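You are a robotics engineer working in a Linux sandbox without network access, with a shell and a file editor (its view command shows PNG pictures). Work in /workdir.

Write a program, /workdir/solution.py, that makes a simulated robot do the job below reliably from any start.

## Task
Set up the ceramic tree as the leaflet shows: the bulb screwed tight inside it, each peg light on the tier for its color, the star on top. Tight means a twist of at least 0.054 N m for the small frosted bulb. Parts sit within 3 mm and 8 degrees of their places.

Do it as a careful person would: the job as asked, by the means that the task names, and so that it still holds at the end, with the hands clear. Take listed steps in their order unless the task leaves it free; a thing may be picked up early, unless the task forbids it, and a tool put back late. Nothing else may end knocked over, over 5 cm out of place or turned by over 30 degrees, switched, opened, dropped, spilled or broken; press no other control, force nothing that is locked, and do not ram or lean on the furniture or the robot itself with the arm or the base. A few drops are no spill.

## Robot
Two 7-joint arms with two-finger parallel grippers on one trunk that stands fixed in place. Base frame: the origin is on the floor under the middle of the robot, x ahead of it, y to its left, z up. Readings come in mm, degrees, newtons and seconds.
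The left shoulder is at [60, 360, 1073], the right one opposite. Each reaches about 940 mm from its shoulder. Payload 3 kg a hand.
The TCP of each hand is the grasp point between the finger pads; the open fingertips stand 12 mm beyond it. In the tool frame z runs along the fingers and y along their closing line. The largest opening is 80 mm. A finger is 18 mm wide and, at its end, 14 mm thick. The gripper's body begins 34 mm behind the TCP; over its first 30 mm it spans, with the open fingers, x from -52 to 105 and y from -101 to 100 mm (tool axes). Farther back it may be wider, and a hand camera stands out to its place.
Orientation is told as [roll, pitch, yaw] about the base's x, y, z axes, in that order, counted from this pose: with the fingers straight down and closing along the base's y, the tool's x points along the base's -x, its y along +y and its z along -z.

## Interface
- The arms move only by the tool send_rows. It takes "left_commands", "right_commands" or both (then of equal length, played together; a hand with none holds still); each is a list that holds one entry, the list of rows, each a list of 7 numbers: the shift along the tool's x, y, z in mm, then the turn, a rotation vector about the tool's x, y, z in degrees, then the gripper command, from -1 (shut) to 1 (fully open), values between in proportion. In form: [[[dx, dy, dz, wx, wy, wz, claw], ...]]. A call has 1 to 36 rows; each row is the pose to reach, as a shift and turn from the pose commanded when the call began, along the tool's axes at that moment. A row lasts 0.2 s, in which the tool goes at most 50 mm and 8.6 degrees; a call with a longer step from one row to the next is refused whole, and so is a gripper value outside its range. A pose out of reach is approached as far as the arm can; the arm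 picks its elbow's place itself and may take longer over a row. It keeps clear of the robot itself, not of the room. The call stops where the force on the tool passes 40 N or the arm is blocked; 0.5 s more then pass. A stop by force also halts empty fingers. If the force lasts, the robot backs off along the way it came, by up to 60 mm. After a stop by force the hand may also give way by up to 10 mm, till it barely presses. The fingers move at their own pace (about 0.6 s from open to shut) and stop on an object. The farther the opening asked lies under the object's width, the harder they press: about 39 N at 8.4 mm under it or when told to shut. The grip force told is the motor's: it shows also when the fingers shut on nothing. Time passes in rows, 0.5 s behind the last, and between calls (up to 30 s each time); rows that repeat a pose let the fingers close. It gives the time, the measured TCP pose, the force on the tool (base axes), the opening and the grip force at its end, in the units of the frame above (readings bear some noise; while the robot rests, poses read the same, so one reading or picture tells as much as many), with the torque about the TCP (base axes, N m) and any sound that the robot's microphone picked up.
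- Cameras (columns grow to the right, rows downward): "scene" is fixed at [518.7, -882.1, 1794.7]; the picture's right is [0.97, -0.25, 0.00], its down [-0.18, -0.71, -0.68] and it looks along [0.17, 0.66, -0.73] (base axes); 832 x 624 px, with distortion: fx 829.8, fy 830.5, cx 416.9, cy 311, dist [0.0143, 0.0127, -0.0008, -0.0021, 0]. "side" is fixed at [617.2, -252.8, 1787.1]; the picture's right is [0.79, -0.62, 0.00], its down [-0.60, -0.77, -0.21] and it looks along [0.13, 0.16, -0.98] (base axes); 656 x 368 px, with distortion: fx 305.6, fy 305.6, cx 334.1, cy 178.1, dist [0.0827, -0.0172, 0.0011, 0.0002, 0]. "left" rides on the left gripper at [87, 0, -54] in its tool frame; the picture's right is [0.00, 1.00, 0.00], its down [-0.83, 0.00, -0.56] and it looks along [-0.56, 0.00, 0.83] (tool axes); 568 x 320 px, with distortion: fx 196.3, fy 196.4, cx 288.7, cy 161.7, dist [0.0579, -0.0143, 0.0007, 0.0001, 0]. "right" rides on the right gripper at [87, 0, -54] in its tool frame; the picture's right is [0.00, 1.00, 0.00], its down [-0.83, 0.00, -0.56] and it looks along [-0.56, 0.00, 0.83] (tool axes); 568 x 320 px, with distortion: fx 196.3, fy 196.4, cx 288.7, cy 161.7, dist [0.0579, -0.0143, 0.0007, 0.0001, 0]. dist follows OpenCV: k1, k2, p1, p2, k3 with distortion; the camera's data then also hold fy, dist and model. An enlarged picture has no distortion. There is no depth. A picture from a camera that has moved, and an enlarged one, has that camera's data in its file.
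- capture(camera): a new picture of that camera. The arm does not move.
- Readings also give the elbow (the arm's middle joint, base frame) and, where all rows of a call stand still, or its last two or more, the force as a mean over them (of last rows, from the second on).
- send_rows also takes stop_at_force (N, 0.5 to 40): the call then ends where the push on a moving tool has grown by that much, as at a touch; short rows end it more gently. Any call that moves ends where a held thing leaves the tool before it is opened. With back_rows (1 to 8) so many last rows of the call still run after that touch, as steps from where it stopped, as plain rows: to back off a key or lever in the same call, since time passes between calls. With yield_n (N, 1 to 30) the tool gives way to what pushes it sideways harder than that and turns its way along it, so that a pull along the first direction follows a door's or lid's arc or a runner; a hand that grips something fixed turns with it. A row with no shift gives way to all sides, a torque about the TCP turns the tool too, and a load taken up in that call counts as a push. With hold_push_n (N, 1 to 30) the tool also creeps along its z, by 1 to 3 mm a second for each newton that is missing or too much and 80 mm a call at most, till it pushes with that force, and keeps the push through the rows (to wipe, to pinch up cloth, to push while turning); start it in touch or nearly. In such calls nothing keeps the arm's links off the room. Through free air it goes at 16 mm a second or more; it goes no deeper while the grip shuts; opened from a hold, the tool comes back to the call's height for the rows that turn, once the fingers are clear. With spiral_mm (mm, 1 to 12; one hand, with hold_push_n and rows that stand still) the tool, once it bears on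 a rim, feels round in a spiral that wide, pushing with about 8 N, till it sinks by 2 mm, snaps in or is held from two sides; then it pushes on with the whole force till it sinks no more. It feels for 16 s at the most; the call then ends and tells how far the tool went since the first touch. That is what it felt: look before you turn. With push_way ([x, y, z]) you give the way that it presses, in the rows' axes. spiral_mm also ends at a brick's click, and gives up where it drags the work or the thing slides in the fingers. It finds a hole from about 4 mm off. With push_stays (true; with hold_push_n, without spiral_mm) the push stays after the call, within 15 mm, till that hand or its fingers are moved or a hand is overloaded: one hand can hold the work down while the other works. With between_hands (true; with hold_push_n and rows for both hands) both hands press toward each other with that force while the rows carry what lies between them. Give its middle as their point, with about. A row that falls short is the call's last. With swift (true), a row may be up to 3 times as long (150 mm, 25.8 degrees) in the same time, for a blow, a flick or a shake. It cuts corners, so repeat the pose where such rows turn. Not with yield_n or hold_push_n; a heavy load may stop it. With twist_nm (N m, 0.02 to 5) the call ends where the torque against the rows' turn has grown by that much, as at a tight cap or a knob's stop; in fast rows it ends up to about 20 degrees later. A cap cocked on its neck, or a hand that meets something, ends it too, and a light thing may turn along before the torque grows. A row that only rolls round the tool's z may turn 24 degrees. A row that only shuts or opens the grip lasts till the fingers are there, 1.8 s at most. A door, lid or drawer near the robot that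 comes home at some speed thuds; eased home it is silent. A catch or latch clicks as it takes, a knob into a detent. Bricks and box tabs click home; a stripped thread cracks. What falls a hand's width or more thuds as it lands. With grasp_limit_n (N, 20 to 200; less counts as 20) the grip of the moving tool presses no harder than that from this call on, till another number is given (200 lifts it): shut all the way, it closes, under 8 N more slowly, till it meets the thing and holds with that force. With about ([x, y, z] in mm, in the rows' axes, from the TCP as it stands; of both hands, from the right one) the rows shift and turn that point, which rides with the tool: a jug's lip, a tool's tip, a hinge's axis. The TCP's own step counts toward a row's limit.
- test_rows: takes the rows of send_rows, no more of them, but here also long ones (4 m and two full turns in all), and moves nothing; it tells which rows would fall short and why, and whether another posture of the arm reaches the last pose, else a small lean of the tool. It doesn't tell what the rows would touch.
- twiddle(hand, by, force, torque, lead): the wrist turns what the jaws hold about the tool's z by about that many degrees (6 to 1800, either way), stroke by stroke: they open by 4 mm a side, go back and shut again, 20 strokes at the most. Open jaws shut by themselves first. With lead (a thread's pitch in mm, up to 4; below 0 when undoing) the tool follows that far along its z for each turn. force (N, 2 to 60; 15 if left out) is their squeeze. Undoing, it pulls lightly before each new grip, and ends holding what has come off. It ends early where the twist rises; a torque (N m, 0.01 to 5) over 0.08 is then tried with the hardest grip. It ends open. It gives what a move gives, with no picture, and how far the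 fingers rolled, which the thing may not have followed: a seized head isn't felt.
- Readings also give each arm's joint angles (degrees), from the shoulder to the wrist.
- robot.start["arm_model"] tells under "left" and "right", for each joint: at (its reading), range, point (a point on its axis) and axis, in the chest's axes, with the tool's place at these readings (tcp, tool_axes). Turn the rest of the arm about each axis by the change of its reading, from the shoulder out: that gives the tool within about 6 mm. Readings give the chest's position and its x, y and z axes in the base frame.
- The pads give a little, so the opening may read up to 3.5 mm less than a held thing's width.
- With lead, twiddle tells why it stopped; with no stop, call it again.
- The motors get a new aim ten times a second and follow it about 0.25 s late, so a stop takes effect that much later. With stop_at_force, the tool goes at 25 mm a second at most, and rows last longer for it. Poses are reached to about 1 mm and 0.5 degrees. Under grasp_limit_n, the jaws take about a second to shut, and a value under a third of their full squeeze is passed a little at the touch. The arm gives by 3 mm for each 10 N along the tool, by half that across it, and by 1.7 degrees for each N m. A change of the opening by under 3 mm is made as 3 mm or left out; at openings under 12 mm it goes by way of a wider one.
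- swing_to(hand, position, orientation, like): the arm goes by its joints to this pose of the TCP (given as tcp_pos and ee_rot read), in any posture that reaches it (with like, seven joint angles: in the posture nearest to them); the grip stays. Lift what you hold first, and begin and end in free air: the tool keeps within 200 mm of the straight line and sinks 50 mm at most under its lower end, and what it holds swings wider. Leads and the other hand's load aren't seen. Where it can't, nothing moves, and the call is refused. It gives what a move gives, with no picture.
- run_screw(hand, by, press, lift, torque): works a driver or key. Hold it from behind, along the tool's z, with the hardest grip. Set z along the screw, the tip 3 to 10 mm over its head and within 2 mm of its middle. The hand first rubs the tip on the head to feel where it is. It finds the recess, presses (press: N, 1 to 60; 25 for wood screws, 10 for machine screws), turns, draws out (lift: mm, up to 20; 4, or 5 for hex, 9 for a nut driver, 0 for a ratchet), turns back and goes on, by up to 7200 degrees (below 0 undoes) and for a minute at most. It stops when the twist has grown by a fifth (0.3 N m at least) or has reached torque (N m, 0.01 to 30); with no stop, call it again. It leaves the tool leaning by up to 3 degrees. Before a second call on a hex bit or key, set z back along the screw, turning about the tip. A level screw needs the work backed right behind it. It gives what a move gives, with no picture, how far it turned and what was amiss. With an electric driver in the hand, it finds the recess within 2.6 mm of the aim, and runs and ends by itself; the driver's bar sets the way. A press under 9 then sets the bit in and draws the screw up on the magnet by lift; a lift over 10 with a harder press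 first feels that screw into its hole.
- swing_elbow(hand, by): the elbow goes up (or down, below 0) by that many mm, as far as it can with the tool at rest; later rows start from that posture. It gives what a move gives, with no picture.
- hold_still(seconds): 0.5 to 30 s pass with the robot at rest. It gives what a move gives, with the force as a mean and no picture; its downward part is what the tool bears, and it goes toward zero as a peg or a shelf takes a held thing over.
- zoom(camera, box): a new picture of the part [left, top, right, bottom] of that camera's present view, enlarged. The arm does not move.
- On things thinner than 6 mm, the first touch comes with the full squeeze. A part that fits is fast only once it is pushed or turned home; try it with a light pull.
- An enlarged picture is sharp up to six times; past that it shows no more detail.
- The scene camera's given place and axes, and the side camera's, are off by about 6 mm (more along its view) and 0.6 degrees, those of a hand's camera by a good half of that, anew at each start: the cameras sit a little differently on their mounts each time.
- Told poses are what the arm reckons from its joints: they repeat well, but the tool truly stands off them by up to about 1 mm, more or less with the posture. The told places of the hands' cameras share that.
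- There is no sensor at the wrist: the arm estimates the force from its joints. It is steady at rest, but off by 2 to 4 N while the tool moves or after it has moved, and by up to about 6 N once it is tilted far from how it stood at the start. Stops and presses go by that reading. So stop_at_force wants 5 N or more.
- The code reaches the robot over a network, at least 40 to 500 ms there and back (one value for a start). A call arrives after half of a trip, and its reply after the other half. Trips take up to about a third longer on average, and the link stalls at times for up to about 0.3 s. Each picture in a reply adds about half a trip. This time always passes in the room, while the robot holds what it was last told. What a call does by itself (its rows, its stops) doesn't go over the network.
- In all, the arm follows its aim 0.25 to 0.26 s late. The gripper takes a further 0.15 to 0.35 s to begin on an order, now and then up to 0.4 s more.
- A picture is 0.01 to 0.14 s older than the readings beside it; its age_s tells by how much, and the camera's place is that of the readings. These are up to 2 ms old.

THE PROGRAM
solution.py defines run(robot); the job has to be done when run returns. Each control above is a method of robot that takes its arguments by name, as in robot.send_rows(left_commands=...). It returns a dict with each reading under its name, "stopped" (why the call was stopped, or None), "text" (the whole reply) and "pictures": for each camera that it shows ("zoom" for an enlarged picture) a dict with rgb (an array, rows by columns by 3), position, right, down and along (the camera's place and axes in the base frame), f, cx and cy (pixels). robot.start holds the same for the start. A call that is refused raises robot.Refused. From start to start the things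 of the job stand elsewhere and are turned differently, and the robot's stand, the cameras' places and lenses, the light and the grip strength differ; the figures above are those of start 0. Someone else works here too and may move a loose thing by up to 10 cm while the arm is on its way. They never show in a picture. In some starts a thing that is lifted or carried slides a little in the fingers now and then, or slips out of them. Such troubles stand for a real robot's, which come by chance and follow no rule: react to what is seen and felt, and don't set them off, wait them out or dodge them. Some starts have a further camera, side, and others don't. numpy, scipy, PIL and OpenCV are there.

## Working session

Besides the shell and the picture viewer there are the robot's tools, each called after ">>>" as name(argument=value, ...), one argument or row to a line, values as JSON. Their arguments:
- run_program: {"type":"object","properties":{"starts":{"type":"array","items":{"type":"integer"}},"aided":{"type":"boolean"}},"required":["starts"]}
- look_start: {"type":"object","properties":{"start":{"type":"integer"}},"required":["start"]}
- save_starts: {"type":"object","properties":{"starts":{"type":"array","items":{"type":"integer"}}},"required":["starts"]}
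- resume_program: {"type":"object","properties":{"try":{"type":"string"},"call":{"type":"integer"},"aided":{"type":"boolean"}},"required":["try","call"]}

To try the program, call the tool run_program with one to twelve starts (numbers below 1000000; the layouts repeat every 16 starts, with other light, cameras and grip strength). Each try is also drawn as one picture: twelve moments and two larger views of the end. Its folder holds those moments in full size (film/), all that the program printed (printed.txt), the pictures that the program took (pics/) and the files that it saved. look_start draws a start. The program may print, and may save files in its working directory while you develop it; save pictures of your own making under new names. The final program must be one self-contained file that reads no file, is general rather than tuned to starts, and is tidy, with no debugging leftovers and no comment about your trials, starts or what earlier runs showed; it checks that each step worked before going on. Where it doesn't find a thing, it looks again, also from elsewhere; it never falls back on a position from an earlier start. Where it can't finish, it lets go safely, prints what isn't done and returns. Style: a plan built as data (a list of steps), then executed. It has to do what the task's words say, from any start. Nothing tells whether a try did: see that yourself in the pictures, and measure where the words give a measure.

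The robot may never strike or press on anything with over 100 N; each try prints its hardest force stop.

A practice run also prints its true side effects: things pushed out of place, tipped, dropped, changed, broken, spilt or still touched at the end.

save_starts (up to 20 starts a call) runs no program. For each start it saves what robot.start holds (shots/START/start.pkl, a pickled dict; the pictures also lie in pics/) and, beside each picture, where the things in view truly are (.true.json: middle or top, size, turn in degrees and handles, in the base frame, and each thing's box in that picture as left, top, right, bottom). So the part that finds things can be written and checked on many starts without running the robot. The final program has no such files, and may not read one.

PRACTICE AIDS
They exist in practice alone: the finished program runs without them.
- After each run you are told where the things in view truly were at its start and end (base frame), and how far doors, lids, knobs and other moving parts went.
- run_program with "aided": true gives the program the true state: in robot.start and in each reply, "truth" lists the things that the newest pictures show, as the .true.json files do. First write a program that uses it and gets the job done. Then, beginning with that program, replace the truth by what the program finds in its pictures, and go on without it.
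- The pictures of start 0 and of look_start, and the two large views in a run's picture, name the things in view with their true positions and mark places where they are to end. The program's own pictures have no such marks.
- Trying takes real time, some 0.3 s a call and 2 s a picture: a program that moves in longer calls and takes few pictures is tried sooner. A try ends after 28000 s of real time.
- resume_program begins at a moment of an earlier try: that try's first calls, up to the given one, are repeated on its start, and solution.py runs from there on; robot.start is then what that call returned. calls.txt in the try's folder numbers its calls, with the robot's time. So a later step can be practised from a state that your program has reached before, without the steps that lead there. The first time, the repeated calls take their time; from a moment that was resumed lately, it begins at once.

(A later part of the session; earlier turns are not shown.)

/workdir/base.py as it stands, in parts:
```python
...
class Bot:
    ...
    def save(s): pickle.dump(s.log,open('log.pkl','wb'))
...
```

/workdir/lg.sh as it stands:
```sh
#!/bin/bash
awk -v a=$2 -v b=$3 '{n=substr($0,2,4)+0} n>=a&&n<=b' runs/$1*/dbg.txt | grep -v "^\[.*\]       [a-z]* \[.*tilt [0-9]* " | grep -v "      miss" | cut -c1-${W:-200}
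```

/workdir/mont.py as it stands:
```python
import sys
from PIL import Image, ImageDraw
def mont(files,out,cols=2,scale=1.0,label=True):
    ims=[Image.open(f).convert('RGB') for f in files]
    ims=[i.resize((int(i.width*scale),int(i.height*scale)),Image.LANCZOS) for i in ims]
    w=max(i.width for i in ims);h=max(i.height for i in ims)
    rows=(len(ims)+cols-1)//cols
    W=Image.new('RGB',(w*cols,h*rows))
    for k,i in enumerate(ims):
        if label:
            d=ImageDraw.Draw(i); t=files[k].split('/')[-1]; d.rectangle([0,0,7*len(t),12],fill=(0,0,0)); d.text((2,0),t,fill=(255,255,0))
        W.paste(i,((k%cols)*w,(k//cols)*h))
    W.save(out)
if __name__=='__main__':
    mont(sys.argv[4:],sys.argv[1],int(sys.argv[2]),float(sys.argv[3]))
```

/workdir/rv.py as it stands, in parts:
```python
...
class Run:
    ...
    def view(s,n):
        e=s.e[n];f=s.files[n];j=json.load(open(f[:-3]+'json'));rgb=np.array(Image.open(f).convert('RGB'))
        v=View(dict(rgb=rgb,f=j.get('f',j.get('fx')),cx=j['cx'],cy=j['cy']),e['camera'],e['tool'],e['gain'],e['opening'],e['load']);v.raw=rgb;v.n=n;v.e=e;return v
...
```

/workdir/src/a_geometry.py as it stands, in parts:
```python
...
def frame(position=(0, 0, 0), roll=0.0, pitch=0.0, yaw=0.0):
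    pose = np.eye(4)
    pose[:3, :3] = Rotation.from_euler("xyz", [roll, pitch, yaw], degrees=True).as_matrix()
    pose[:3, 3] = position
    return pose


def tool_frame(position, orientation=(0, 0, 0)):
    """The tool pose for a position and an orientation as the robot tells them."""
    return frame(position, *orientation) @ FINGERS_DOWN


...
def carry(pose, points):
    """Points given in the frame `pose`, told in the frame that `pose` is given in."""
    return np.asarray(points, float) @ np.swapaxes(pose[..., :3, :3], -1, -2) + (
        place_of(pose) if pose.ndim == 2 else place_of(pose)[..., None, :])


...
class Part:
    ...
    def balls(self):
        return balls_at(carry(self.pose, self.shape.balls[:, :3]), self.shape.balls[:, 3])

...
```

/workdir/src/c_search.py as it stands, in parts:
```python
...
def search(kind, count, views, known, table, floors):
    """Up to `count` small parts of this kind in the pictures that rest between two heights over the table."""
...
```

View /workdir/tmp/m.png

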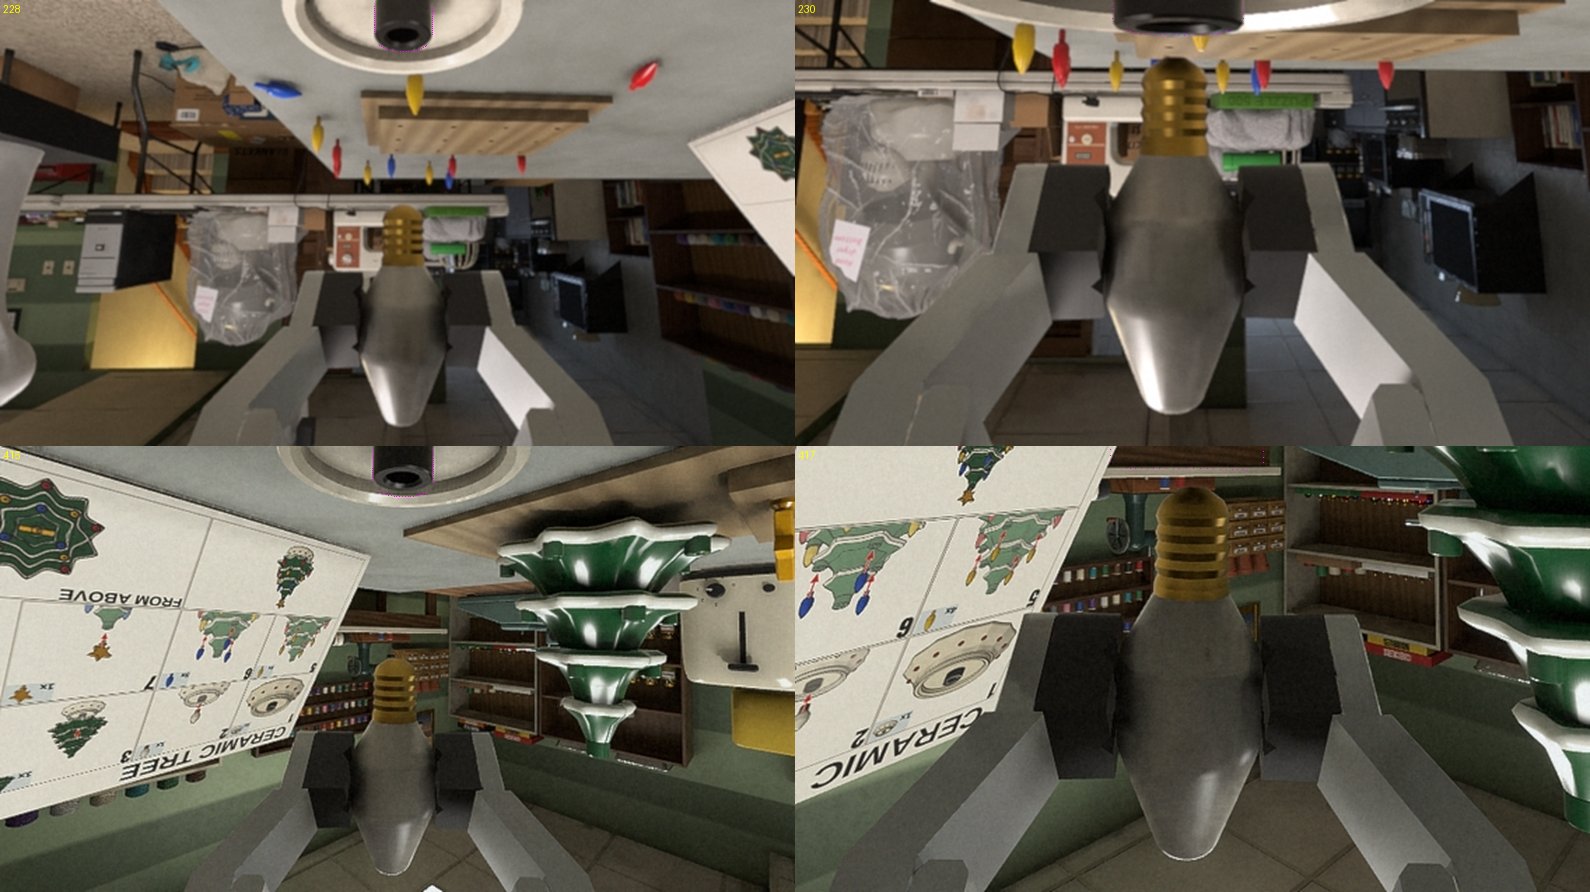

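```bash
cd /workdir && cat > t43.py <<'E'
import re,glob,sys,numpy as np
np.set_printoptions(precision=1,suppress=True,linewidth=190)
def vec(s,key): 
    m=re.search(key+r' \[([^\]]*)\]',s); return np.array(m.group(1).split(),float) if m else None
rows={}
for r in sorted(sum((glob.glob(f'runs/{a}*') for a in sys.argv[1:]),[])):
    cur=None
    for l in open(r+'/dbg.txt'):
        if 'MOVE' in l:
            cur=None
            if ' seat ' in l:
                V=[np.array(x.split(),float) for x in re.findall(r'\[([^\]]*)\]',l)[1:]]
                cur=dict(kind=l.split()[l.split().index('MOVE')+2],hand=l.split()[l.split().index('MOVE')+1],yaw=V[3][2],pitch=V[3][1],loads=[],base=[],n=l[1:5],lying='lying' in l,ho=[])
        elif cur and 'fit check_load' in l: cur['loads'].append((vec(l,'moved'),vec(l,'ERR')))
        elif cur and cur['loads'] and 'fit locate' in l: cur['base'].append((vec(l,'moved'),vec(l,'ERR')))
        elif cur and 'HEIGHT_OVER' in l: cur['ho'].append(float(l.split()[-1]))
        elif cur and 'fit sits_well' in l and len(cur['loads'])>1 and cur['loads'][1][1] is not None:
            y=np.radians(cur['yaw']);A=np.array([[np.cos(y),np.sin(y),0],[-np.sin(y),np.cos(y),0],[0,0,1]])
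            seat=vec(l,'ERR')-vec(l,'moved') if cur['kind']!='bulb' else cur['base'][1][1]
            held=cur['loads'][1][1];prior=cur['loads'][0][1]-cur['loads'][0][0];mv=cur['loads'][0][0]+cur['loads'][1][0]
            k=cur['kind'] if cur['kind'] in('bulb','star') else 'peg'
            rows.setdefault(k,[]).append(np.r_[A@(held-seat),A@mv,A@held,A@seat])
            if k!='peg' or '-v' in sys.argv or abs((A@(held-seat))[:2]).max()>1.7: print(r[5:],cur['n'],cur['hand'][0],cur['kind'],'L' if cur['lying'] else ' ',cur['pitch'],'rel',A@(held-seat),'inhand moved',A@mv,'held',A@held,'seat',A@seat,cur['ho'])
            cur=None
for k,v in rows.items(): v=np.array(v);print(k,len(v),'mean',v.mean(0),'\n     sd',v.std(0))
E
python t43.py 015 017 018
```

```text
018_start1600  217 l bulb L -45.0 rel [-3.5 -0.4 -0.4] inhand moved [-2.4 -0.4  0.4] held [-0.1  2.5 -0.2] seat [3.4 2.9 0.2] [5.706, 5.594, 4.726, 3.889]
018_start1603  124 r bulb L -53.0 rel [-2.9 -0.7 -4. ] inhand moved [-0.8 -0.3 -0.5] held [ 0.1 -0.9  0.1] seat [ 3.  -0.2  4.1] [2.694]
018_start1603  377 l yellow   -26.1 rel [-2.   0.5  1.2] inhand moved [-0.7  0.7  0.6] held [1.7 1.1 0.2] seat [ 3.7  0.6 -1. ] [10.148, 6.71]
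018_start1603  584 l star   -0.1 rel [ 0.3  0.3 -0.9] inhand moved [-0.2  0.2 -1.2] held [ 1.9  1.3 -1.5] seat [ 1.6  1.  -0.6] [7.43]
018_start1605  404 l bulb L -53.0 rel [ 1.6  0.2 -6.1] inhand moved [-3.3  0.  -2. ] held [-0.8  0.9  0.4] seat [-2.4  0.7  6.5] [4.132]
018_start1606   87 l bulb L -45.0 rel [-1.6  0.7 -1.2] inhand moved [-0.  -0.5 -1.3] held [ 0.9 -0.2 -0.9] seat [ 2.4 -1.   0.3] [2.421]
018_start1606  591 l star   -15.1 rel [ 2.8 -0.1 -0.7] inhand moved [ 1.  -0.4 -0.8] held [ 2.7 -0.7 -1.1] seat [-0.1 -0.5 -0.4] [7.259]
018_start1607   98 l bulb L -53.0 rel [-3.2 -0.3 -3.2] inhand moved [-1.6  0.9 -1.7] held [-2.  -0.3  0.2] seat [ 1.1 -0.1  3.4] [2.984]
018_start1607  496 l star   -0.1 rel [ 1.1 -1.7  3.7] inhand moved [ 2.1 -0.2 -0.6] held [ 0.8 -2.1  0.2] seat [-0.3 -0.4 -3.5] [7.758]
018_start1612   81 l bulb L -45.0 rel [-2.6  0.2 -1.4] inhand moved [-3.1 -0.3 -1.5] held [-0.8 -0.6 -2.4] seat [ 1.8 -0.9 -1. ] [3.391]
bulb 6 mean [-2.  -0.  -2.7 -1.9 -0.1 -1.1 -0.5  0.2 -0.5  1.6  0.3  2.3] 
     sd [1.7 0.5 1.9 1.2 0.5 0.8 0.9 1.2 1.  1.9 1.3 2.6]
peg 44 mean [ 0.2 -0.1  1.2 -0.7 -0.  -0.2  1.  -0.2  0.   0.8 -0.1 -1.2] 
     sd [0.7 0.6 0.8 0.8 0.3 0.4 0.9 0.9 0.6 0.8 0.8 1. ]
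star 3 mean [ 1.4 -0.5  0.7  1.  -0.1 -0.9  1.8 -0.5 -0.8  0.4  0.  -1.5] 
     sd [1.  0.8 2.1 0.9 0.2 0.2 0.8 1.4 0.7 0.8 0.7 1.4]
```

```bash
cd /workdir && grep -h "check_load" runs/018_start1606/dbg.txt | cut -c1-150 | awk 'NR%1==0' | head -60; ./lg.sh 018_start1606 458 472; ./lg.sh 018_start1606 528 546
```

```text
[  41   85.0]   fit check_load blue [41] q 0.56 moved [ 0.  -0.3  0. ] turn [ 0.2 -0.   0. ] ERR [1.  1.1 0.6] tilt 0.1/0
[  59  120.0]   fit check_load stand [59] q 0.61 moved [ 0.5 -0.  -0.1] turn [-1.1 -0.7  0. ] ERR [ 0.5 -2.5  0.2] tilt 1.1/0 yaw -14.8/-105.0
[  76  148.5]   fit check_load bulb [76] q 0.67 moved [ 0.5  0.7 -0.5] turn [1.  0.1 0.4] ERR [-1.6  0.1 -1.2] tilt 90.6/90
[  97  190.7]   fit check_load bulb [97] q 0.94 moved [-0.4 -0.2 -1.3] turn [ 0.1 -0.2  0.2] ERR [ 0.  -1.1 -0.9] tilt 0.3/1
[ 100  194.2]   fit check_load bulb [100] q 0.83 moved [-0.1  0.1 -0. ] turn [-0.1  0.   0.1] ERR [ 0.  -0.9 -0.9] tilt 0.4/2
[ 139  352.9]   fit check_load tree [139] q 0.99 moved [-0.6 -0.2 -1.1] turn [-0.1  0.3  7.1] ERR [ 0.6 -0.3 -0.9] tilt 0.3/0 yaw -82.5/-82.0
[ 157  387.6]   fit check_load red [157] q 0.76 moved [-0.8 -1.5  0. ] turn [ 0.2 -0.2 -0.1] ERR [1.2 1.  0.7] tilt 0.3/0
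[ 160  391.0]   fit check_load red [160] q 0.74 moved [ 0.2  0.2 -0.1] turn [ 0.3  0.  -0.1] ERR [ 0.8  0.8 -0. ] tilt 0.6/0
[ 199  462.5]   fit check_load red [199] q 0.93 moved [-0.1 -0.3 -0.7] turn [0.  0.3 0. ] ERR [ 0.9 -2.  -1.2] tilt 0.7/0
[ 202  465.9]   fit check_load red [202] q 0.91 moved [-0.  0.  0.] turn [-0.2 -0.3  0. ] ERR [ 0.5 -1.4 -1.2] tilt 0.3/0
[ 220  498.6]   fit check_load red [220] q 0.82 moved [-0.8 -0.3 -0. ] turn [-0.1  0.  -0. ] ERR [ 1.3 -0.2  0.4] tilt 0.4/0
[ 223  502.1]   fit check_load red [223] q 0.79 moved [ 0.2  0.1 -0. ] turn [ 0.1 -0.2  0. ] ERR [1.8 0.6 0.1] tilt 0.5/0
[ 243  539.7]   fit check_load tree [243] q 1.00 moved [ 0.8  0.8 -0.1] turn [ 0.8 -0.4  0. ] ERR [-1.2 -3.2 -2. ] tilt 0.8/0 yaw 150.4/151.0
[ 259  568.4]   fit check_load red [259] q 0.84 moved [ 0.1 -0.  -0.6] turn [-0.5  0.  -0. ] ERR [-0.3  0.1 -0.4] tilt 0.4/0
[ 262  571.8]   fit check_load red [262] q 0.71 moved [-0.2 -0.1  0.2] turn [ 0.  -0.5 -0. ] ERR [-0.6 -0.1 -0.8] tilt 0.5/0
[ 282  608.2]   fit check_load red [282] q 0.84 moved [-0.1 -1.5  0.4] turn [0.7 0.2 0.1] ERR [0.6 1.4 0.2] tilt 1.0/0
[ 285  611.6]   fit check_load red [285] q 0.89 moved [ 0.2 -0.8  0. ] turn [ 0.1 -0.1  0.1] ERR [0.8 0.8 0.2] tilt 0.2/1
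[ 323  680.5]   fit check_load yellow [323] q 0.60 moved [-1.1 -0.8 -0. ] turn [ 0.4  0.1 -0.1] ERR [1.4 0.3 0.1] tilt 1.0/1
[ 326  683.8]   fit check_load yellow [326] q 0.65 moved [-0.4 -0.2  0.1] turn [-0.1 -0.4 -0.1] ERR [0.7 0.1 0.6] tilt 0.4/0
[ 344  712.2]   fit check_load yellow [344] q 0.64 moved [-0.2 -1.1 -0. ] turn [0.3 0.1 0. ] ERR [0.2 1.  0.2] tilt 0.5/0
[ 347  715.6]   fit check_load yellow [347] q 0.73 moved [-0.  -0.1  0. ] turn [ 0.8 -0.  -0. ] ERR [0.5 0.8 0.2] tilt 1.2/0
[ 367  755.5]   fit check_load tree [367] q 1.00 moved [-0.6  0.1 -1.1] turn [ 0.1 -0.  -7.1] ERR [-0.1 -0.2 -1.6] tilt 0.3/0 yaw -66.8/-67.0
[ 386  790.7]   fit check_load yellow [386] q 0.56 moved [-0.6 -0.6 -0.3] turn [ 0.2  0.1 -0.1] ERR [ 0.8  1.1 -0.2] tilt 0.5/0
[ 389  794.1]   fit check_load yellow [389] q 0.73 moved [-0.1 -0.1  0. ] turn [ 0.3 -0.2 -0.1] ERR [ 0.2  0.2 -0.3] tilt 0.4/0
[ 407  824.9]   fit check_load yellow [407] q 0.77 moved [-0.8 -0.  -0.2] turn [-0.7 -0.1 -0.1] ERR [ 1.5  0.  -0.2] tilt 0.3/0
[ 410  828.2]   fit check_load yellow [410] q 0.76 moved [ 0.2 -0.  -0. ] turn [-0.1 -0.3 -0.1] ERR [ 1.1 -0.2 -0.2] tilt 0.6/0
[ 428  857.1]   fit check_load blue [428] q 0.68 moved [-0.9 -0.5 -0.3] turn [0.2 0.  0.1] ERR [ 0.9  0.6 -0.1] tilt 0.4/0
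[ 431  860.5]   fit check_load blue [431] q 0.62 moved [-0.3 -0.1  0. ] turn [0.1 0.  0.1] ERR [ 1.2  0.5 -0.4] tilt 0.4/0
[ 452  903.2]   fit check_load tree [452] q 0.97 moved [-0.6 -0.2 -0.9] turn [-0.1  0.3  0.1] ERR [-2.6 -1.  -1. ] tilt 0.6/0 yaw 120.5/121.0
[ 501  997.9]   fit check_load blue [501] q 0.72 moved [-0.7  0.5 -0.5] turn [-0.2 -0.4  0. ] ERR [ 1.3 -1.4  0.3] tilt 0.6/1
[ 504 1001.3]   fit check_load blue [504] q 0.63 moved [-0.2  0.2 -0. ] turn [-0.2 -0.  -0. ] ERR [ 1.1 -0.5 -0.3] tilt 0.2/1
[ 522 1037.8]   fit check_load blue [522] q 0.55 moved [ 0.1 -0.5 -0.1] turn [1.2 0.2 0.8] ERR [0.4 2.6 0.2] tilt 88.7/90
[ 578 1150.0]   fit check_load blue [578] q 0.85 moved [-0.  -0.8  0.3] turn [-0.7 -1.2  0.1] ERR [0.4 0.7 0.2] tilt 1.2/1
[ 581 1153.3]   fit check_load blue [581] q 0.66 moved [-0.1 -0.2  0. ] turn [-0.3  0.2  0.1] ERR [0.1 0.3 1.1] tilt 0.8/0
[ 601 1191.5]   fit check_load star [601] q 0.77 moved [-0.1 -0.5 -0.6] turn [1.1 0.9 0. ] ERR [ 1.3 -2.3 -1.4] tilt 1.3/0 yaw 122.9/-57.0
[ 604 1194.7]   fit check_load star [604] q 0.79 moved [ 0.3 -0.6 -0.2] turn [ 0.6  0.5 -0.2] ERR [ 0.9 -2.6 -1.1] tilt 1.0/2 yaw 123.1/-57.0
[ 458  911.8]   fit sits_well tree [458] q 0.98 moved [-1.  -0.5 -1.4] turn [-0.2  0.2  0.2] ERR [-2.6 -1.3 -1.4] tilt 0.3/0 yaw 120.5/121.0
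[ 458  911.8]   fit locate tree [458] q 0.98 moved [-1.2 -0.6 -0.7] turn [-0.1  0.1  0.2] ERR [-2.9 -1.5 -0.6] tilt 0.2/0 yaw 120.5/121.0
[ 459  916.9]      send_rows l [ 491.4  450.9 1102.1] [-0.1 -0.2  0. ] w 35.8 F [-1.8 -1.1  0.1] Tz 0.09   
[ 460  918.6]      swing_to l [ 490.   449.5 1102.6] [ 0.3 -0.1  0. ] w 35.8 F [-1.3 -0.8  1.4] Tz 0.21 {'hand': 'left', 'position': [489.9, 449.9, 1102.9], 'orientation': [0, 0, 0], 'like': [-1.1, -2
[ 461  918.6] MOVE right blue seat up [ 770.6 -269.5  789.3] [ -0.  -29.3  -4.3] -> [739.6 -16.5 925.6] [  0.1 -25.9  90.4] cost 2.16 skew 0.0 w 11.6
[ 462  922.6]      send_rows r [ 730.8 -267.9  857.9] [  0.1 -29.   -4.4] w 23.6 F [ 0.1  0.  -2.2] Tz -0.06   
[ 463  922.6]   fit locate blue [463] q 0.91 moved [-1.3 -0.6 -1.1] turn [0. 0. 0.] ERR [-0.3 -0.5  2. ] tilt 3.3/0
[ 464  925.0]      send_rows r [ 756.9 -268.5  809.8] [ -0.3 -29.4  -4.2] w 23.6 F [ 1.  -0.5 -0.5] Tz -0.04   
[ 465  925.0]   fit locate blue [463, 465] q 0.82 moved [ 2.3 -0.3 -1.2] turn [0. 0. 0.] ERR [ 2.1 -0.8  0.8] tilt 3.3/0
[ 466  927.6]      send_rows r [ 771.3 -270.2  787.2] [  0.2 -29.3  -4.5] w 23.6 F [-1.2 -0.2  1.3] Tz -0.03   
[ 467  929.7]      send_rows r [ 771.1 -270.2  787.3] [  0.2 -29.3  -4.4] w 11.2 F [-1.1 -0.1 -0.2] Tz -0.03 {'grasp_limit_n': 20}  
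[ 468  932.2]      send_rows r [ 770.8 -270.   833. ] [  0.2 -29.3  -4.4] w 11.2 F [-0.3 -0.6 -0.9] Tz -0.13   
[ 469  935.0]      send_rows r [ 753.5 -137.3  928.6] [  0.3 -27.4  49.6] w 0.0 F [-0.7 -1.  -1.6] Tz -0.1  stopped in row 10 (right hand): the held thing left the tool; the commanded pose is now the 
[ 469  935.0] TROUBLE run:2069 | <lambda>:2044 | mount:1945 | <genexpr>:1945 | transfer:1835 | place:1846 | insert:1760 | bring_over:1735 | travel:1557 | move:2147 | move:983 the blue part slipped out
[ 470  937.0]      send_rows r [ 753.4 -136.8  928.7] [  0.3 -27.5  49.5] w 24.0 F [-0.6 -0.7 -1.5] Tz -0.06   
[ 471  938.9]      send_rows r [ 742.7 -150.   960.1] [  0.3 -27.5  49.5] w 24.0 F [-0.5 -0.5 -0.2] Tz -0.02   
[ 472  942.9]      send_rows r [ 490.9 -450.  1102.6] [ 0.  -0.2  0. ] w 24.0 F [ 0.2 -1.  -0.7] Tz -0.12   
[ 528 1048.2]   fit locate blue [528] q 0.77 moved [-1.1 -1.1  1.5] turn [-4.5  0.  -0.6] ERR [-0.2  0.4  1.5] tilt 94.5/93
[ 529 1052.2]      send_rows r [ 734.9 -395.2  832.5] [  0.3 -19.9  29.9] w 21.4 F [-0.1 -1.6 -0.8] Tz -0.02   
[ 531 1057.2]      send_rows r [ 772.3 -404.5  832.1] [  0.2 -19.6 120.3] w 21.4 F [ 1.2 -1.2 -0.5] Tz 0.11   
[ 532 1057.2]   fit locate blue [530, 532] q 0.82 moved [ 0.1  0.5 -0.3] turn [ 1.9 -0.  -0.3] ERR [-0.1  0.9  1.2] tilt 92.6/93
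[ 533 1057.2] MOVE right blue seat lying [ 758.9 -378.2  767. ] [-0.  39.6 89.2] -> [744.3 -21.3 920.1] [  0.2 -53.2 105.6] cost 2.69 skew 0.0 w 11.6
[ 534 1061.7]      send_rows r [ 759.6 -327.9  828.1] [-0.1 39.6 88.9] w 24.4 F [ 2.9 -0.7 -0.5] Tz -0.32   
[ 535 1061.7]   fit locate blue [535] q 0.89 moved [-0.1  0.1  0.6] turn [ 3.5 -0.1 -0.2] ERR [-0.2  1.   1.8] tilt 89.1/93
[ 536 1064.1]      send_rows r [ 759.1 -363.3  787.3] [ 0.1 36.3 88.9] w 24.4 F [ 3.3 -0.3 -1. ] Tz -0.22   
[ 537 1064.1]   fit locate blue [535, 537] q 0.87 moved [ 0.  -0.3 -2.1] turn [-1.5  0.  -0. ] ERR [-0.1  0.7 -0.4] tilt 90.6/93
[ 538 1066.6]      send_rows r [ 758.3 -378.6  765.9] [ 0.4 37.4 89.1] w 24.4 F [ 2.8 -0.6 -1.1] Tz -0.14   
[ 539 1067.8]      send_rows r [ 759.1 -378.4  765.2] [ 0.1 37.9 89.5] w 24.4 F [ 2.6 -0.1 -0.2] Tz -0.17   
[ 540 1070.1]      send_rows r [ 759.1 -378.   765.3] [ 0.1 37.9 89.5] w 11.2 F [ 1.8  0.4 -1.7] Tz -0.12 {'grasp_limit_n': 20}  
[ 541 1072.7]      send_rows r [ 758.6 -378.8  811. ] [ 0.1 37.9 89.5] w 5.2 F [ 2.7  0.2 -1.2] Tz -0.28  stopped in row 9 (right hand): the held thing left the tool; the commanded pose is now the mea
[ 541 1072.7] TROUBLE run:2069 | <lambda>:2044 | mount:1945 | <genexpr>:1945 | transfer:1833 | pick:1731 | move:2147 | move:985 the right arm was held up
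[ 542 1074.1]      send_rows r [ 758.6 -378.8  810.9] [ 0.1 37.9 89.5] w 0.0 F [ 2.8  0.2 -1.2] Tz -0.3   
[ 543 1077.9]      send_rows r [ 759.1 -377.6  765.5] [ 0.1 37.9 89.5] w 0.0 F [ 2.7 -0.6 -1.4] Tz -0.07   
[ 544 1079.9]      send_rows r [ 799.7 -397.5  811.1] [ 0.1 37.9 89.5] w 0.0 F [ 3.5 -0.7 -1.9] Tz -0.32   
[ 545 1081.4]      send_rows r [ 780.1 -417.7  812. ] [ 0.1 37.9 89.4] w 0.0 F [ 2.6  0.4 -1.8] Tz -0.46   
[ 546 1083.4]      send_rows r [ 720.2 -396.9  811.9] [ 0.1 37.9 89.5] w 0.0 F [ 3.9  0.1 -0.7] Tz -0.37   
```

```bash
cd /workdir && grep -A18 "IDENTIFY" runs/018_start1605/dbg.txt | head -20 | cut -c1-120; cat > t44.py <<'E'
from rv import *
T=tool_frame([882.6,-79.2,776.7],[0,35.2,-149.9])
for c in ([872,-47,750],):
    p=Part('red',frame(c));b=p.balls();print(np.c_[carry(inv(T),b[:,:3]),b[:,3]])
R=Run('018_start1605');v=R.view(118)
print(R.e.keys().__len__())
E
python t44.py; ls runs/018_start1605/pics | head -20; python - <<'E'
from PIL import Image
import glob
f=sorted(glob.glob('/workdir/start0/pics/000_*.png'));print(f)
a=Image.open('/workdir/start0/pics/000_left.png');a.resize((a.width*2,a.height*2),Image.LANCZOS).save('/workdir/tmp/m.png')
E
```

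```text
[  23   34.4] IDENTIFY True 16 table 751.5302440564651 5s
[  23   34.4]       boards [(array([779.6, 370. ]), 4, array([144.8, 110.4])), (array([ 747.7, -120.8]), 0, array([108.,
[  23   34.4]       stand [821.3 116.9 792.5] tilt 0 
[  23   34.4]       tree [781.6 361.2 839.1] tilt 0 
[  23   34.4]       star [668.9 318.3 800.1] tilt 0 
[  23   34.4]       bulb [766.5 236.8 762.5] tilt 90 
[  23   34.4]       red [ 612.5 -217.7  770.5] tilt 0 
[  23   34.4]       red [886.9 -76.8 770.5] tilt 0 
[  23   34.4]       red [872.8 -46.6 770.5] tilt 0 
[  23   34.4]       red [624.5 143.1 770.5] tilt 0 
[  23   34.4]       red [ 723.8 -120.2  779.6] tilt 0 
[  23   34.4]       yellow [ 723.7 -170.4  780.3] tilt 0 
[  23   34.4]       yellow [ 773.7 -120.4  780.1] tilt 0 
[  23   34.4]       yellow [668.2  69.3 770.5] tilt 0 
[  23   34.4]       yellow [ 578.7 -113.6  770.5] tilt 0 
[  23   34.4]       blue [ 690.1 -223.8  770.5] tilt 0 
[  23   34.4]       blue [621.5  76.3 770.5] tilt 0 
[  23   34.4]       blue [ 774.2 -170.4  779. ] tilt 0 
[  24   42.8]      send_rows r [ 489.5 -449.7 1103. ] [-0.3  0.1  0.3] w 50.2 F [ 2.4  0.8 -0.9] Tz -0.02   
--
[[ -8.3 -33.2  23.9   2.4]
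 [ -6.2 -33.2  20.9   2.4]
 [ -4.2 -33.2  18.1   2.4]
 [ -1.  -33.2  13.6   5.6]
 [  0.7 -33.2  11.1   5.9]
 [  3.  -33.2   7.9   5.8]
 [  5.3 -33.2   4.6   5. ]
 [  7.6 -33.2   1.3   4.2]
 [  9.9 -33.2  -1.9   2.6]
 [ 11.9 -33.2  -4.8   1.4]]
293
000_left.json
000_left.png
000_right.json
000_right.png
000_scene.json
000_scene.png
000_side.json
000_side.png
005_zoom.json
005_zoom.png
006_zoom.json
006_zoom.png
010_zoom.json
010_zoom.png
011_zoom.json
011_zoom.png
015_zoom.json
015_zoom.png
017_zoom.json
017_zoom.png
['/workdir/start0/pics/000_left.png', '/workdir/start0/pics/000_right.png', '/workdir/start0/pics/000_scene.png', '/workdir/start0/pics/000_side.png']
```

View /workdir/tmp/m.png

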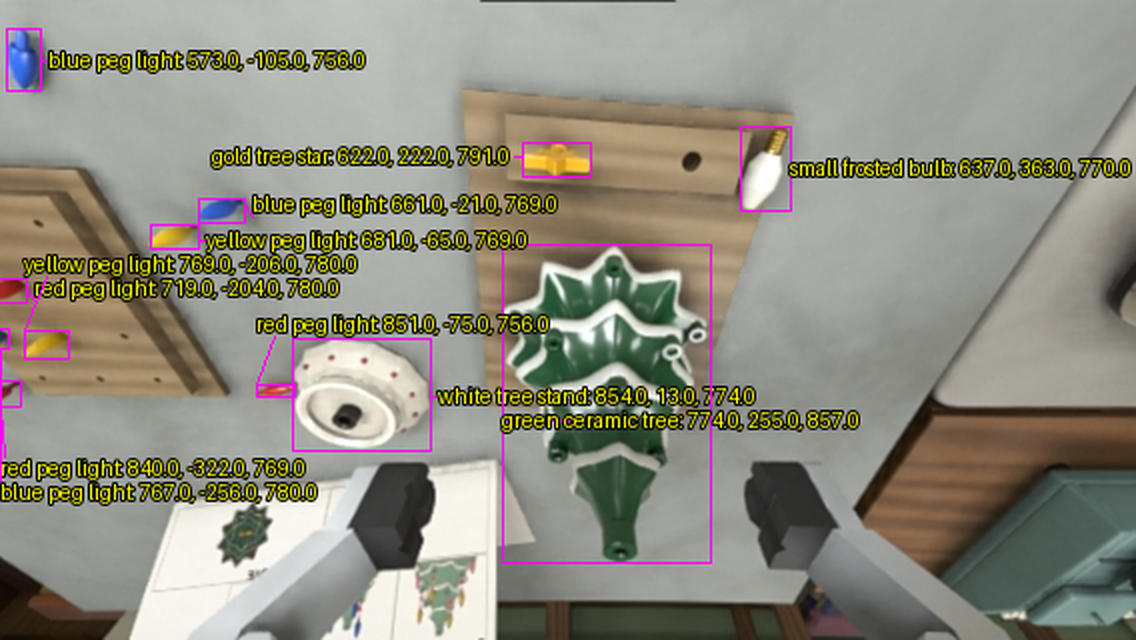

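```bash
cd /workdir && ./lg.sh 018_start1603 64 83; ./lg.sh 018_start1607 160 168; ./lg.sh 018_start1603 428 462 | grep -v WORLD
```

```text
[  64  120.7]   fit locate stand [64] q 1.00 moved [ 1.8 -1.3 -1.1] turn [ 0.   0.  -0.1] ERR [ 1.8 -1.3 -0.3] tilt 0.0/0 yaw -0.1/-150.0
[  65  126.1]      send_rows l [ 487.7  451.3 1102. ] [-0.4 -0.2  0.3] w 33.8 F [-1.1  1.   1. ] Tz -0.04   
[  66  127.6]      swing_to l [ 489.9  449.7 1102.8] [-0.2 -0.3 -0.2] w 33.8 F [-0.7  0.6  1.6] Tz 0.1 {'hand': 'left', 'position': [490.0, 449.9, 1103.0], 'orientation': [0, 0, 0], 'like': [1.2, -20.
[  67  127.6] MOVE right bulb park lying [598.4 189.1 765.6] [ 0.4  0.6 53.2] -> [ 703.  -297.   765.3] [ 0.  0. 45.] cost 5.82 skew -30 w 11.4
[  68  133.5]      send_rows r [597.5 190.  847.1] [ 0.4  0.7 53.2] w 33.2 F [-0.3 -1.2  2.9] Tz -0.02   
[  69  133.5]   fit locate bulb [69] q 0.92 moved [-1.1  0.2  0.4] turn [ 0.3 -0.7  0.8] ERR [-0.8 -0.1  1.3] tilt 90.0/90
[  70  135.5]      send_rows r [597.4 189.  790.4] [ 0.2  0.  54.3] w 33.2 F [-0.2  0.2  0.8] Tz -0.03   
[  71  135.5]   fit locate bulb [69, 71] q 0.88 moved [ 0.8  0.8 -1.6] turn [ 0.3 -0.7 -0.3] ERR [ 0.   0.7 -0.4] tilt 89.2/90
[  72  137.5]   WORLD small frosted bulb [616. 197. 761.] -> [614. 202. 761.] tcp dist 20
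[  72  137.5]      send_rows r [597.7 190.5 763.6] [-0.6 -0.6 53.7] w 33.2 F [ 0.  -1.   1.5] Tz 0.11   
[  73  138.5]      send_rows r [597.7 189.4 763.9] [-0.3 -1.  53.7] w 33.2 F [-1.4 -1.1  0.9] Tz 0.1   
[  74  140.6]   WORLD small frosted bulb [614. 202. 761.] -> [611. 207. 767.] tcp dist 22
[  74  140.6]   WORLD gold tree star [619. 281. 791.] -> [619. 286. 791.] tcp dist 103
[  74  140.6]      send_rows r [597.7 189.3 763.8] [-0.3 -1.  53.7] w 10.5 F [-0.5 -1.   2.1] Tz 0.06 {'grasp_limit_n': 20}  
[  75  143.0]      send_rows r [598.1 189.7 809.7] [-0.3 -1.  53.7] w 10.5 F [ 0.8 -0.1 -0.5] Tz -0.11   
[  76  149.0]      send_rows r [ 701.9 -297.2  839.6] [ 0.1  0.1 45.1] w 10.5 F [0.4 0.5 0.9] Tz 0.0   
[  77  149.0]   fit check_load bulb [77] q 0.61 moved [-0.7 -0.5  4.6] turn [ 2.6 -2.8  0.3] ERR [-2.7 -2.9 -1.4] tilt 86.2/73
[  78  151.4]      send_rows r [ 704.2 -296.4  774.8] [ 0.   3.8 44.6] w 10.5 F [-1.6 -0.9  1.5] Tz 0.07   
[  79  152.4]      send_rows r [ 703.2 -296.6  773.8] [ 0.   3.8 44.6] w 10.5 F [-1.1 -0.5  1.4] Tz 0.06   
[  80  154.6]      send_rows r [ 703.7 -296.2  763.1] [ 0.2  4.2 44.6] w 10.5 F [-0.3  0.2  6.5] Tz 0.12   
[  81  156.4]   WORLD small frosted bulb [ 720. -281.  764.] -> [ 712. -271.  761.] tcp dist 26
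[  81  156.4]      send_rows r [ 703.5 -295.3  763.2] [ 0.1  4.1 44.6] w 32.9 F [-0.1 -0.3  5.2] Tz 0.11   
[  82  158.4]      send_rows r [ 706.2 -293.7  816.4] [ 0.2  4.2 44.6] w 33.5 F [-1.6 -0.9  0.4] Tz -0.04   
[  83  158.4]   fit locate bulb [83] q 0.05 moved [-2.4  1.2 -0.6] turn [-2.   2.   9.4] ERR [  3.  -11.4   0.5] tilt 92.8/90
[  83  158.4] TROUBLE run:2069 | <lambda>:2044 | mount:1951 | clear:1933 | <genexpr>:1933 | park:1855 | transfer:1835 | place:1852 | locate:1655 the bulb part is not where it was
[ 160  384.4]      send_rows l [730.6  81.3 980.7] [  0.1  -0.6 -77.9] w 35.8 F [0.4 0.5 0.3] Tz -0.03   
[ 161  386.5]      send_rows l [ 729.7   81.5 1035.9] [  0.1  -0.6 -77.9] w 35.8 F [0.7 0.5 1.4] Tz 0.16   
[ 162  386.5]   fit sits_well tree [162] q 0.99 moved [-0.5 -0.1 -0.5] turn [ 0.1 -0.   0.1] ERR [-0.3 -0.2 -0.1] tilt 0.1/0 yaw -78.0/-78.0
[ 162  386.5]   fit locate tree [162] q 0.99 moved [-0.5 -0.  -0.3] turn [ 0.1 -0.   0.1] ERR [-0.3 -0.2  0. ] tilt 0.1/0 yaw -78.0/-78.0
[ 163  391.1]      send_rows l [ 492.4  450.  1103.8] [ 0.1 -0.2 -0. ] w 35.8 F [0.8 0.1 1. ] Tz -0.14   
[ 164  391.1] MOVE right red seat up [674.5 -20.4 776.7] [  0. -26.  60.] -> [719.7  -0.6 835.8] [  0.  -26.1  69. ] cost 1.06 skew 0.0 w 11.6
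[ 165  396.0]      send_rows r [657.3 -50.9 848.2] [  0.1 -26.1  59.6] w 23.9 F [ 0.6  0.5 -0.4] Tz 0.06   
[ 166  396.0]   fit locate red [166] q 0.56 moved [ 1.7  0.4 -0.9] turn [0. 0. 0.] ERR [-0.4  0.4  0.3] tilt 0.0/0
[ 166  396.0]   fit locate red [166] q 0.55 moved [ 2.   1.  -1.3] turn [0. 0. 0.] ERR [-0.   0.9 -0.1] tilt 0.0/0
[ 167  398.4]      send_rows r [670.6 -30.5 798.3] [  0.2 -26.   60.1] w 23.9 F [-0.7 -0.3 -0.3] Tz -0.03   
[ 168  398.4]   fit locate red [166, 168] q 0.49 moved [ 0.2  0.2 -0.2] turn [0. 0. 0.] ERR [-0.2  0.6  0.2] tilt 0.0/0
[ 168  398.4]   fit locate red [166, 168] q 0.45 moved [0.8 1.2 0.3] turn [  9.8  -2.5 -29.8] ERR [0.4 1.5 0.6] tilt 10.0/0
[ 168  398.4] TROUBLE run:2069 | <lambda>:2044 | mount:1945 | <genexpr>:1945 | transfer:1831 | pick:2141 | reach_for:1715 | locate:1655 the red part is not where it was
[ 428  786.8]      send_rows l [ 723.7 -168.1  832.6] [  0.2 -25.9 -45. ] w 11.2 F [-0.6  0.3  1.6] Tz -0.09   
[ 429  794.3]      send_rows l [732.5 189.  956.9] [  0.1 -26.1 -98.7] w 11.2 F [-1.9  2.1  1.6] Tz 0.24   
[ 430  794.3]   fit check_load yellow [430] q 0.72 moved [0.5 3.5 1.2] turn [0.2 0.6 0. ] ERR [1.6 0.  1.2] tilt 0.8/0
[ 431  794.3]   fit locate tree [431] q 1.00 moved [ 0.5 -1.2 -0.2] turn [ 0.1 -0.1  0. ] ERR [ 1.4 -2.2 -0.7] tilt 0.1/0 yaw -158.9/-159.0
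[ 432  797.0]      send_rows l [727.3 169.  896.3] [  1.  -26.  -99.7] w 11.2 F [-3.4  3.1 -0.1] Tz 0.15   
[ 433  797.0]   fit check_load yellow [433] q 0.82 moved [-0.3 -1.3 -0.7] turn [-0.7 -0.3 -0. ] ERR [ 1.4 -0.9  0.6] tilt 0.7/1
[ 433  797.0]   fit locate tree [431, 433] q 0.87 moved [-0.1 -0.8  1.1] turn [-0.2  0.   0.3] ERR [ 2.3 -3.  -0.6] tilt 0.1/0 yaw -158.6/-159.0
[ 434  798.5]      send_rows l [728.1 168.3 897. ] [  0.3 -25.6 -98.4] w 11.2 F [-3.5  2.3 -0.7] Tz 0.12   
[ 435  800.3]      send_rows l [728.8 168.3 892.3] [  0.3 -25.3 -98.8] w 11.2 F [-3.2  7.   3.9] Tz 0.18   
[ 436  800.3]   fit height_over yellow [436] q 0.69 moved [-0.2 -0.6 -0.2] turn [-0.2  0.5 -0. ] ERR [ 1.6 -2.1 -0.6] tilt 0.6/1
[ 436  800.3]   fit height_over tree [436] q 0.87 moved [ 0.4 -0.2 -1.4] turn [ 0.3  0.  -0.5] ERR [ 1.6 -3.3 -1. ] tilt 0.2/0 yaw -159.1/-159.0
[ 436  800.3]    HEIGHT_OVER 10.566
[ 437  801.9]      send_rows l [727.  167.5 894.9] [  0.4 -25.4 -98.8] w 11.2 F [-1.8  3.7 -0.2] Tz -0.01   
[ 438  801.9]   fit check_load yellow [438] q 0.82 moved [-0.1 -0.5 -0.2] turn [-0.1  0.3 -0. ] ERR [ 2.  -1.6  0.2] tilt 0.3/1
[ 438  801.9]   fit locate tree [438] q 0.83 moved [-0.3 -1.   0. ] turn [ 0.5 -0.   0.2] ERR [ 2.  -3.2 -0.6] tilt 0.5/1 yaw -158.3/-158.0
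[ 439  803.3]      send_rows l [727.4 171.2 899.1] [  0.8 -24.9 -98.4] w 11.2 F [-1.2  0.5  1.1] Tz 0.0   
[ 440  805.3]      send_rows l [729.1 168.3 892.4] [  0.8 -24.9 -98.4] w 11.2 F [-2.8  4.8  6.5] Tz 0.15   
[ 441  805.3]   fit height_over yellow [441] q 0.68 moved [-0.2 -0.4 -0. ] turn [-0.3  0.5 -0.1] ERR [ 0.6 -2.4 -0.6] tilt 0.5/2
[ 441  805.3]   fit height_over tree [441] q 0.87 moved [ 0.2  0.8 -1.5] turn [-0.2  0.  -0.8] ERR [ 1.2 -3.3 -1.1] tilt 0.2/0 yaw -159.1/-159.0
[ 441  805.3]    HEIGHT_OVER 10.599
[ 442  806.9]      send_rows l [727.2 168.8 895.6] [  0.3 -25.  -98.3] w 11.2 F [-2.1  2.4 -0.9] Tz 0.11   
[ 443  806.9]   fit check_load yellow [443] q 0.80 moved [ 0.  -0.1  0. ] turn [ 0.3  0.2 -0. ] ERR [ 1.2 -1.3 -0.3] tilt 0.9/2
[ 443  806.9]   fit locate tree [443] q 0.85 moved [-0.1  0.5 -1. ] turn [ 0.1 -0.1 -0.1] ERR [ 1.9 -3.7 -1.6] tilt 0.5/0 yaw -158.5/-158.0
[ 444  808.3]      send_rows l [726.5 167.1 898.1] [  0.9 -24.8 -98.5] w 11.2 F [-3.3  2.1  0.4] Tz 0.22   
[ 445  810.3]      send_rows l [728.9 167.7 892.1] [  0.9 -24.7 -99. ] w 11.2 F [-2.9  4.6  5. ] Tz 0.11   
[ 446  810.3]   fit height_over yellow [446] q 0.68 moved [-0.1 -0.2 -0.1] turn [-0.2  0.4 -0. ] ERR [ 1.6 -1.6 -0.8] tilt 0.8/3
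[ 446  810.3]   fit height_over tree [446] q 0.88 moved [ 0.5  0.5 -0.5] turn [-0.3  0.1 -0.8] ERR [ 1.4 -3.1 -1. ] tilt 0.3/0 yaw -159.3/-159.0
[ 446  810.3]    HEIGHT_OVER 10.360
[ 447  811.9]      send_rows l [726.2 165.8 894.7] [  1.1 -25.1 -99. ] w 11.2 F [-0.4  4.   0.3] Tz 0.08   
[ 448  811.9]   fit check_load yellow [448] q 0.77 moved [0.1 0.8 0. ] turn [ 1.7  0.2 -0.1] ERR [ 1.1 -1.  -0. ] tilt 2.1/3
[ 448  811.9]   fit locate tree [448] q 0.85 moved [-0.6 -1.9  1.2] turn [ 0.6 -0.2  0.1] ERR [ 1.2 -3.8 -0.4] tilt 1.2/2 yaw -158.3/-158.0
[ 449  813.4]      send_rows l [726.7 168.9 898.8] [  1.4 -26.3 -98.3] w 11.2 F [-2.4  1.  -0.6] Tz 0.11   
[ 450  815.2]      send_rows l [728.2 168.2 892.9] [  1.1 -25.8 -98.8] w 11.2 F [-3.7  3.   4.2] Tz 0.17   
[ 451  815.2]   fit height_over yellow [451] q 0.65 moved [-0.3 -0.7  0. ] turn [-0.6  0.5 -0.1] ERR [ 0.9 -2.  -0.1] tilt 1.1/2
[ 451  815.2]   fit height_over tree [451] q 0.82 moved [ 0.6  2.2 -1.7] turn [-0.9  0.2 -0. ] ERR [ 1.9 -3.3 -1.1] tilt 0.3/0 yaw -158.4/-158.0
[ 451  815.2]    HEIGHT_OVER 11.076
[ 452  817.0]      send_rows l [726.7 169.3 897.5] [  1.9 -26.1 -98.7] w 11.2 F [-2.9  0.9 -1.7] Tz 0.03   
[ 453  817.0]   fit check_load yellow [453] q 0.82 moved [-0.1 -0.6  0. ] turn [-0.2 -0.1 -0. ] ERR [ 1.6 -2.1 -0.1] tilt 1.0/2
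[ 453  817.0]   fit locate tree [453] q 0.82 moved [ 0.   1.4 -1.1] turn [-0.2  0.1  0.7] ERR [ 2.2 -3.3 -1.5] tilt 1.0/1 yaw -157.6/-158.0
[ 454  818.4]      send_rows l [724.8 165.7 898.1] [  1.3 -26.3 -97.9] w 11.2 F [-0.4  3.3  1.1] Tz 0.1   
[ 455  820.4]      send_rows l [727.3 166.  892.1] [  1.3 -25.6 -98. ] w 11.2 F [-3.2  8.   4.6] Tz 0.18   
[ 456  820.4]   fit height_over yellow [456] q 0.69 moved [-0.2 -0.4 -0. ] turn [-0.3  0.7 -0. ] ERR [ 1.3 -1.8  0.2] tilt 1.3/4
[ 456  820.4]   fit height_over tree [456] q 0.88 moved [ 0.9 -0.9 -0.4] turn [-0.5  0.1 -1.3] ERR [ 2.1 -3.1 -1.8] tilt 0.5/0 yaw -158.9/-159.0
[ 456  820.4]    HEIGHT_OVER 9.895
[ 457  822.0]      send_rows l [724.1 163.3 896.2] [  1.1 -26.  -97.8] w 11.2 F [0.3 3.9 1.7] Tz 0.01   
[ 457  822.0] TROUBLE run:2069 | <lambda>:2044 | mount:1945 | <genexpr>:1945 | transfer:1835 | place:1846 | insert:1778 the yellow part does not go into its hole
[ 458  827.4]      send_rows l [730.  184.3 956. ] [  0.9 -26.  -99. ] w 11.2 F [-0.9  0.9  0.8] Tz 0.0   
[ 459  835.0]      send_rows l [ 724.4 -170.3  833.9] [  0.1 -25.8 -45.1] w 11.2 F [-2.1  0.8  0.4] Tz 0.26   
[ 460  838.6]      send_rows l [ 725.7 -169.8  787.6] [ -0.  -25.8 -45.1] w 11.2 F [ 0.6 -0.1  1.1] Tz 0.07   
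[ 461  840.4]      send_rows l [ 725.9 -170.3  787.1] [  0.  -25.8 -45. ] w 23.2 F [ 0.7 -0.8  1.2] Tz 0.1   
[ 462  842.2]      send_rows l [ 715.  -159.   818.4] [  0.1 -26.  -45. ] w 23.2 F [-0.8 -1.3 -0.1] Tz 0.01   
```

```bash
cd /workdir && grep MOVE runs/018_start1603/dbg.txt | grep -E "yellow" | cut -c1-170; ./lg.sh 018_start1603 487 497; python rv.py 018_start1603 433,436,448,493 1.0 tree
```

```text
[  31   61.7] MOVE right yellow park up [717.   94.5 777.5] [  0. -26.  75.] -> [580.  -45.  777.5] [ -0. -26.  90.] cost 0.07 skew 0.0 w 11.6
[ 335  652.2] MOVE right yellow seat up [557.2  80.9 776.2] [ -0. -26.  15.] -> [641.9 106.9 882. ] [  0.1 -26.1  21. ] cost 0.62 skew 0.0 w 11.6
[ 355  678.4] MOVE right yellow seat up [580.  -45.6 776.1] [  0. -26.  90.] -> [711.3  51.7 882.1] [ -0.1 -26.   96.1] cost 0.46 skew 0.0 w 11.6
[ 377  711.5] MOVE left yellow seat up [ 770.8 -115.4  790.7] [  0. -26. -45.] -> [696.6 177.9 882. ] [  0.  -26.1 -83.8] cost 1.62 skew 0.0 w 11.6
[ 420  773.9] MOVE left yellow seat up [ 721.4 -165.2  789.9] [  0. -26. -45.] -> [729.2 171.9 881.8] [ -0.2 -26.  -98.9] cost 1.55 skew 0.0 w 11.6
[ 477  870.0] MOVE left yellow seat up [ 722.7 -166.   789.9] [  0. -26. -45.] -> [729.  171.2 880.5] [  -0.2  -26.1 -113.5] cost 2.35 skew 0.0 w 11.6
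[ 487  892.6]   fit check_load yellow [487] q 0.80 moved [1.1 0.4 0.4] turn [ 1.6  3.  -0.1] ERR [ 0.7 -3.5 -0.3] tilt 3.5/4
[ 488  892.6]   fit locate tree [488] q 0.94 moved [ 0.9 -2.1  0.8] turn [ 0.1 -0.  -0.1] ERR [ 1.6 -2.7 -0.8] tilt 0.2/0 yaw -158.7/-159.0
[ 489  895.4]      send_rows l [728.7 170.7 896.2] [   3.7  -26.3 -115.3] w 11.2 F [-1.5  1.   2. ] Tz 0.24   
[ 490  895.4]   fit check_load yellow [490] q 0.84 moved [ 0.   0.1 -0. ] turn [-0.1 -0.  -0.1] ERR [ 1.4 -3.6 -0.1] tilt 0.1/0
[ 490  895.4]   fit locate tree [488, 490] q 0.95 moved [0.2 0.4 0.5] turn [ 0.2  0.1 -0.4] ERR [ 1.8 -2.3 -0.3] tilt 0.3/0 yaw -159.1/-159.0
[ 491  896.8]      send_rows l [728.8 170.8 897.3] [   3.4  -25.8 -115.7] w 11.2 F [-0.6  0.6  2.1] Tz 0.06   
[ 492  898.8]      send_rows l [730.2 168.5 888.5] [   2.9  -26.1 -115. ] w 11.2 F [-1.   2.3  1.6] Tz 0.33   
[ 493  898.8]   fit height_over yellow [493] q 0.54 moved [-0.2  0.2 -0. ] turn [-0.1  0.5 -0.1] ERR [ 0.4 -3.4 -0.3] tilt 1.2/1
[ 493  898.8]   fit height_over tree [493] q 0.88 moved [-0.2 -0.2 -0.8] turn [ 0.3 -0.2 -1.9] ERR [ 1.5 -3.7 -2.1] tilt 0.6/0 yaw -161.0/-161.0
[ 493  898.8]    HEIGHT_OVER 6.599
[ 494  900.6]      send_rows l [728.7 170.3 884. ] [   3.8  -26.2 -115.9] w 11.2 F [-0.3 -1.2  0.8] Tz 0.22   
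[ 495  902.5]      send_rows l [728.7 170.3 884. ] [   3.8  -26.2 -115.9] w 23.2 F [-1.5 -0.4  0.6] Tz 0.21   
[ 496  904.5]      send_rows l [736.3 193.7 933.4] [   3.8  -26.2 -115.9] w 23.2 F [-2.   2.4  1.9] Tz 0.03   
[ 497  904.5]   fit sits_well yellow [497] q 0.99 moved [0.6 0.8 1.4] turn [-3.   1.5 -0.7] ERR [ 1.  -1.5  1. ] tilt 3.2/0
```

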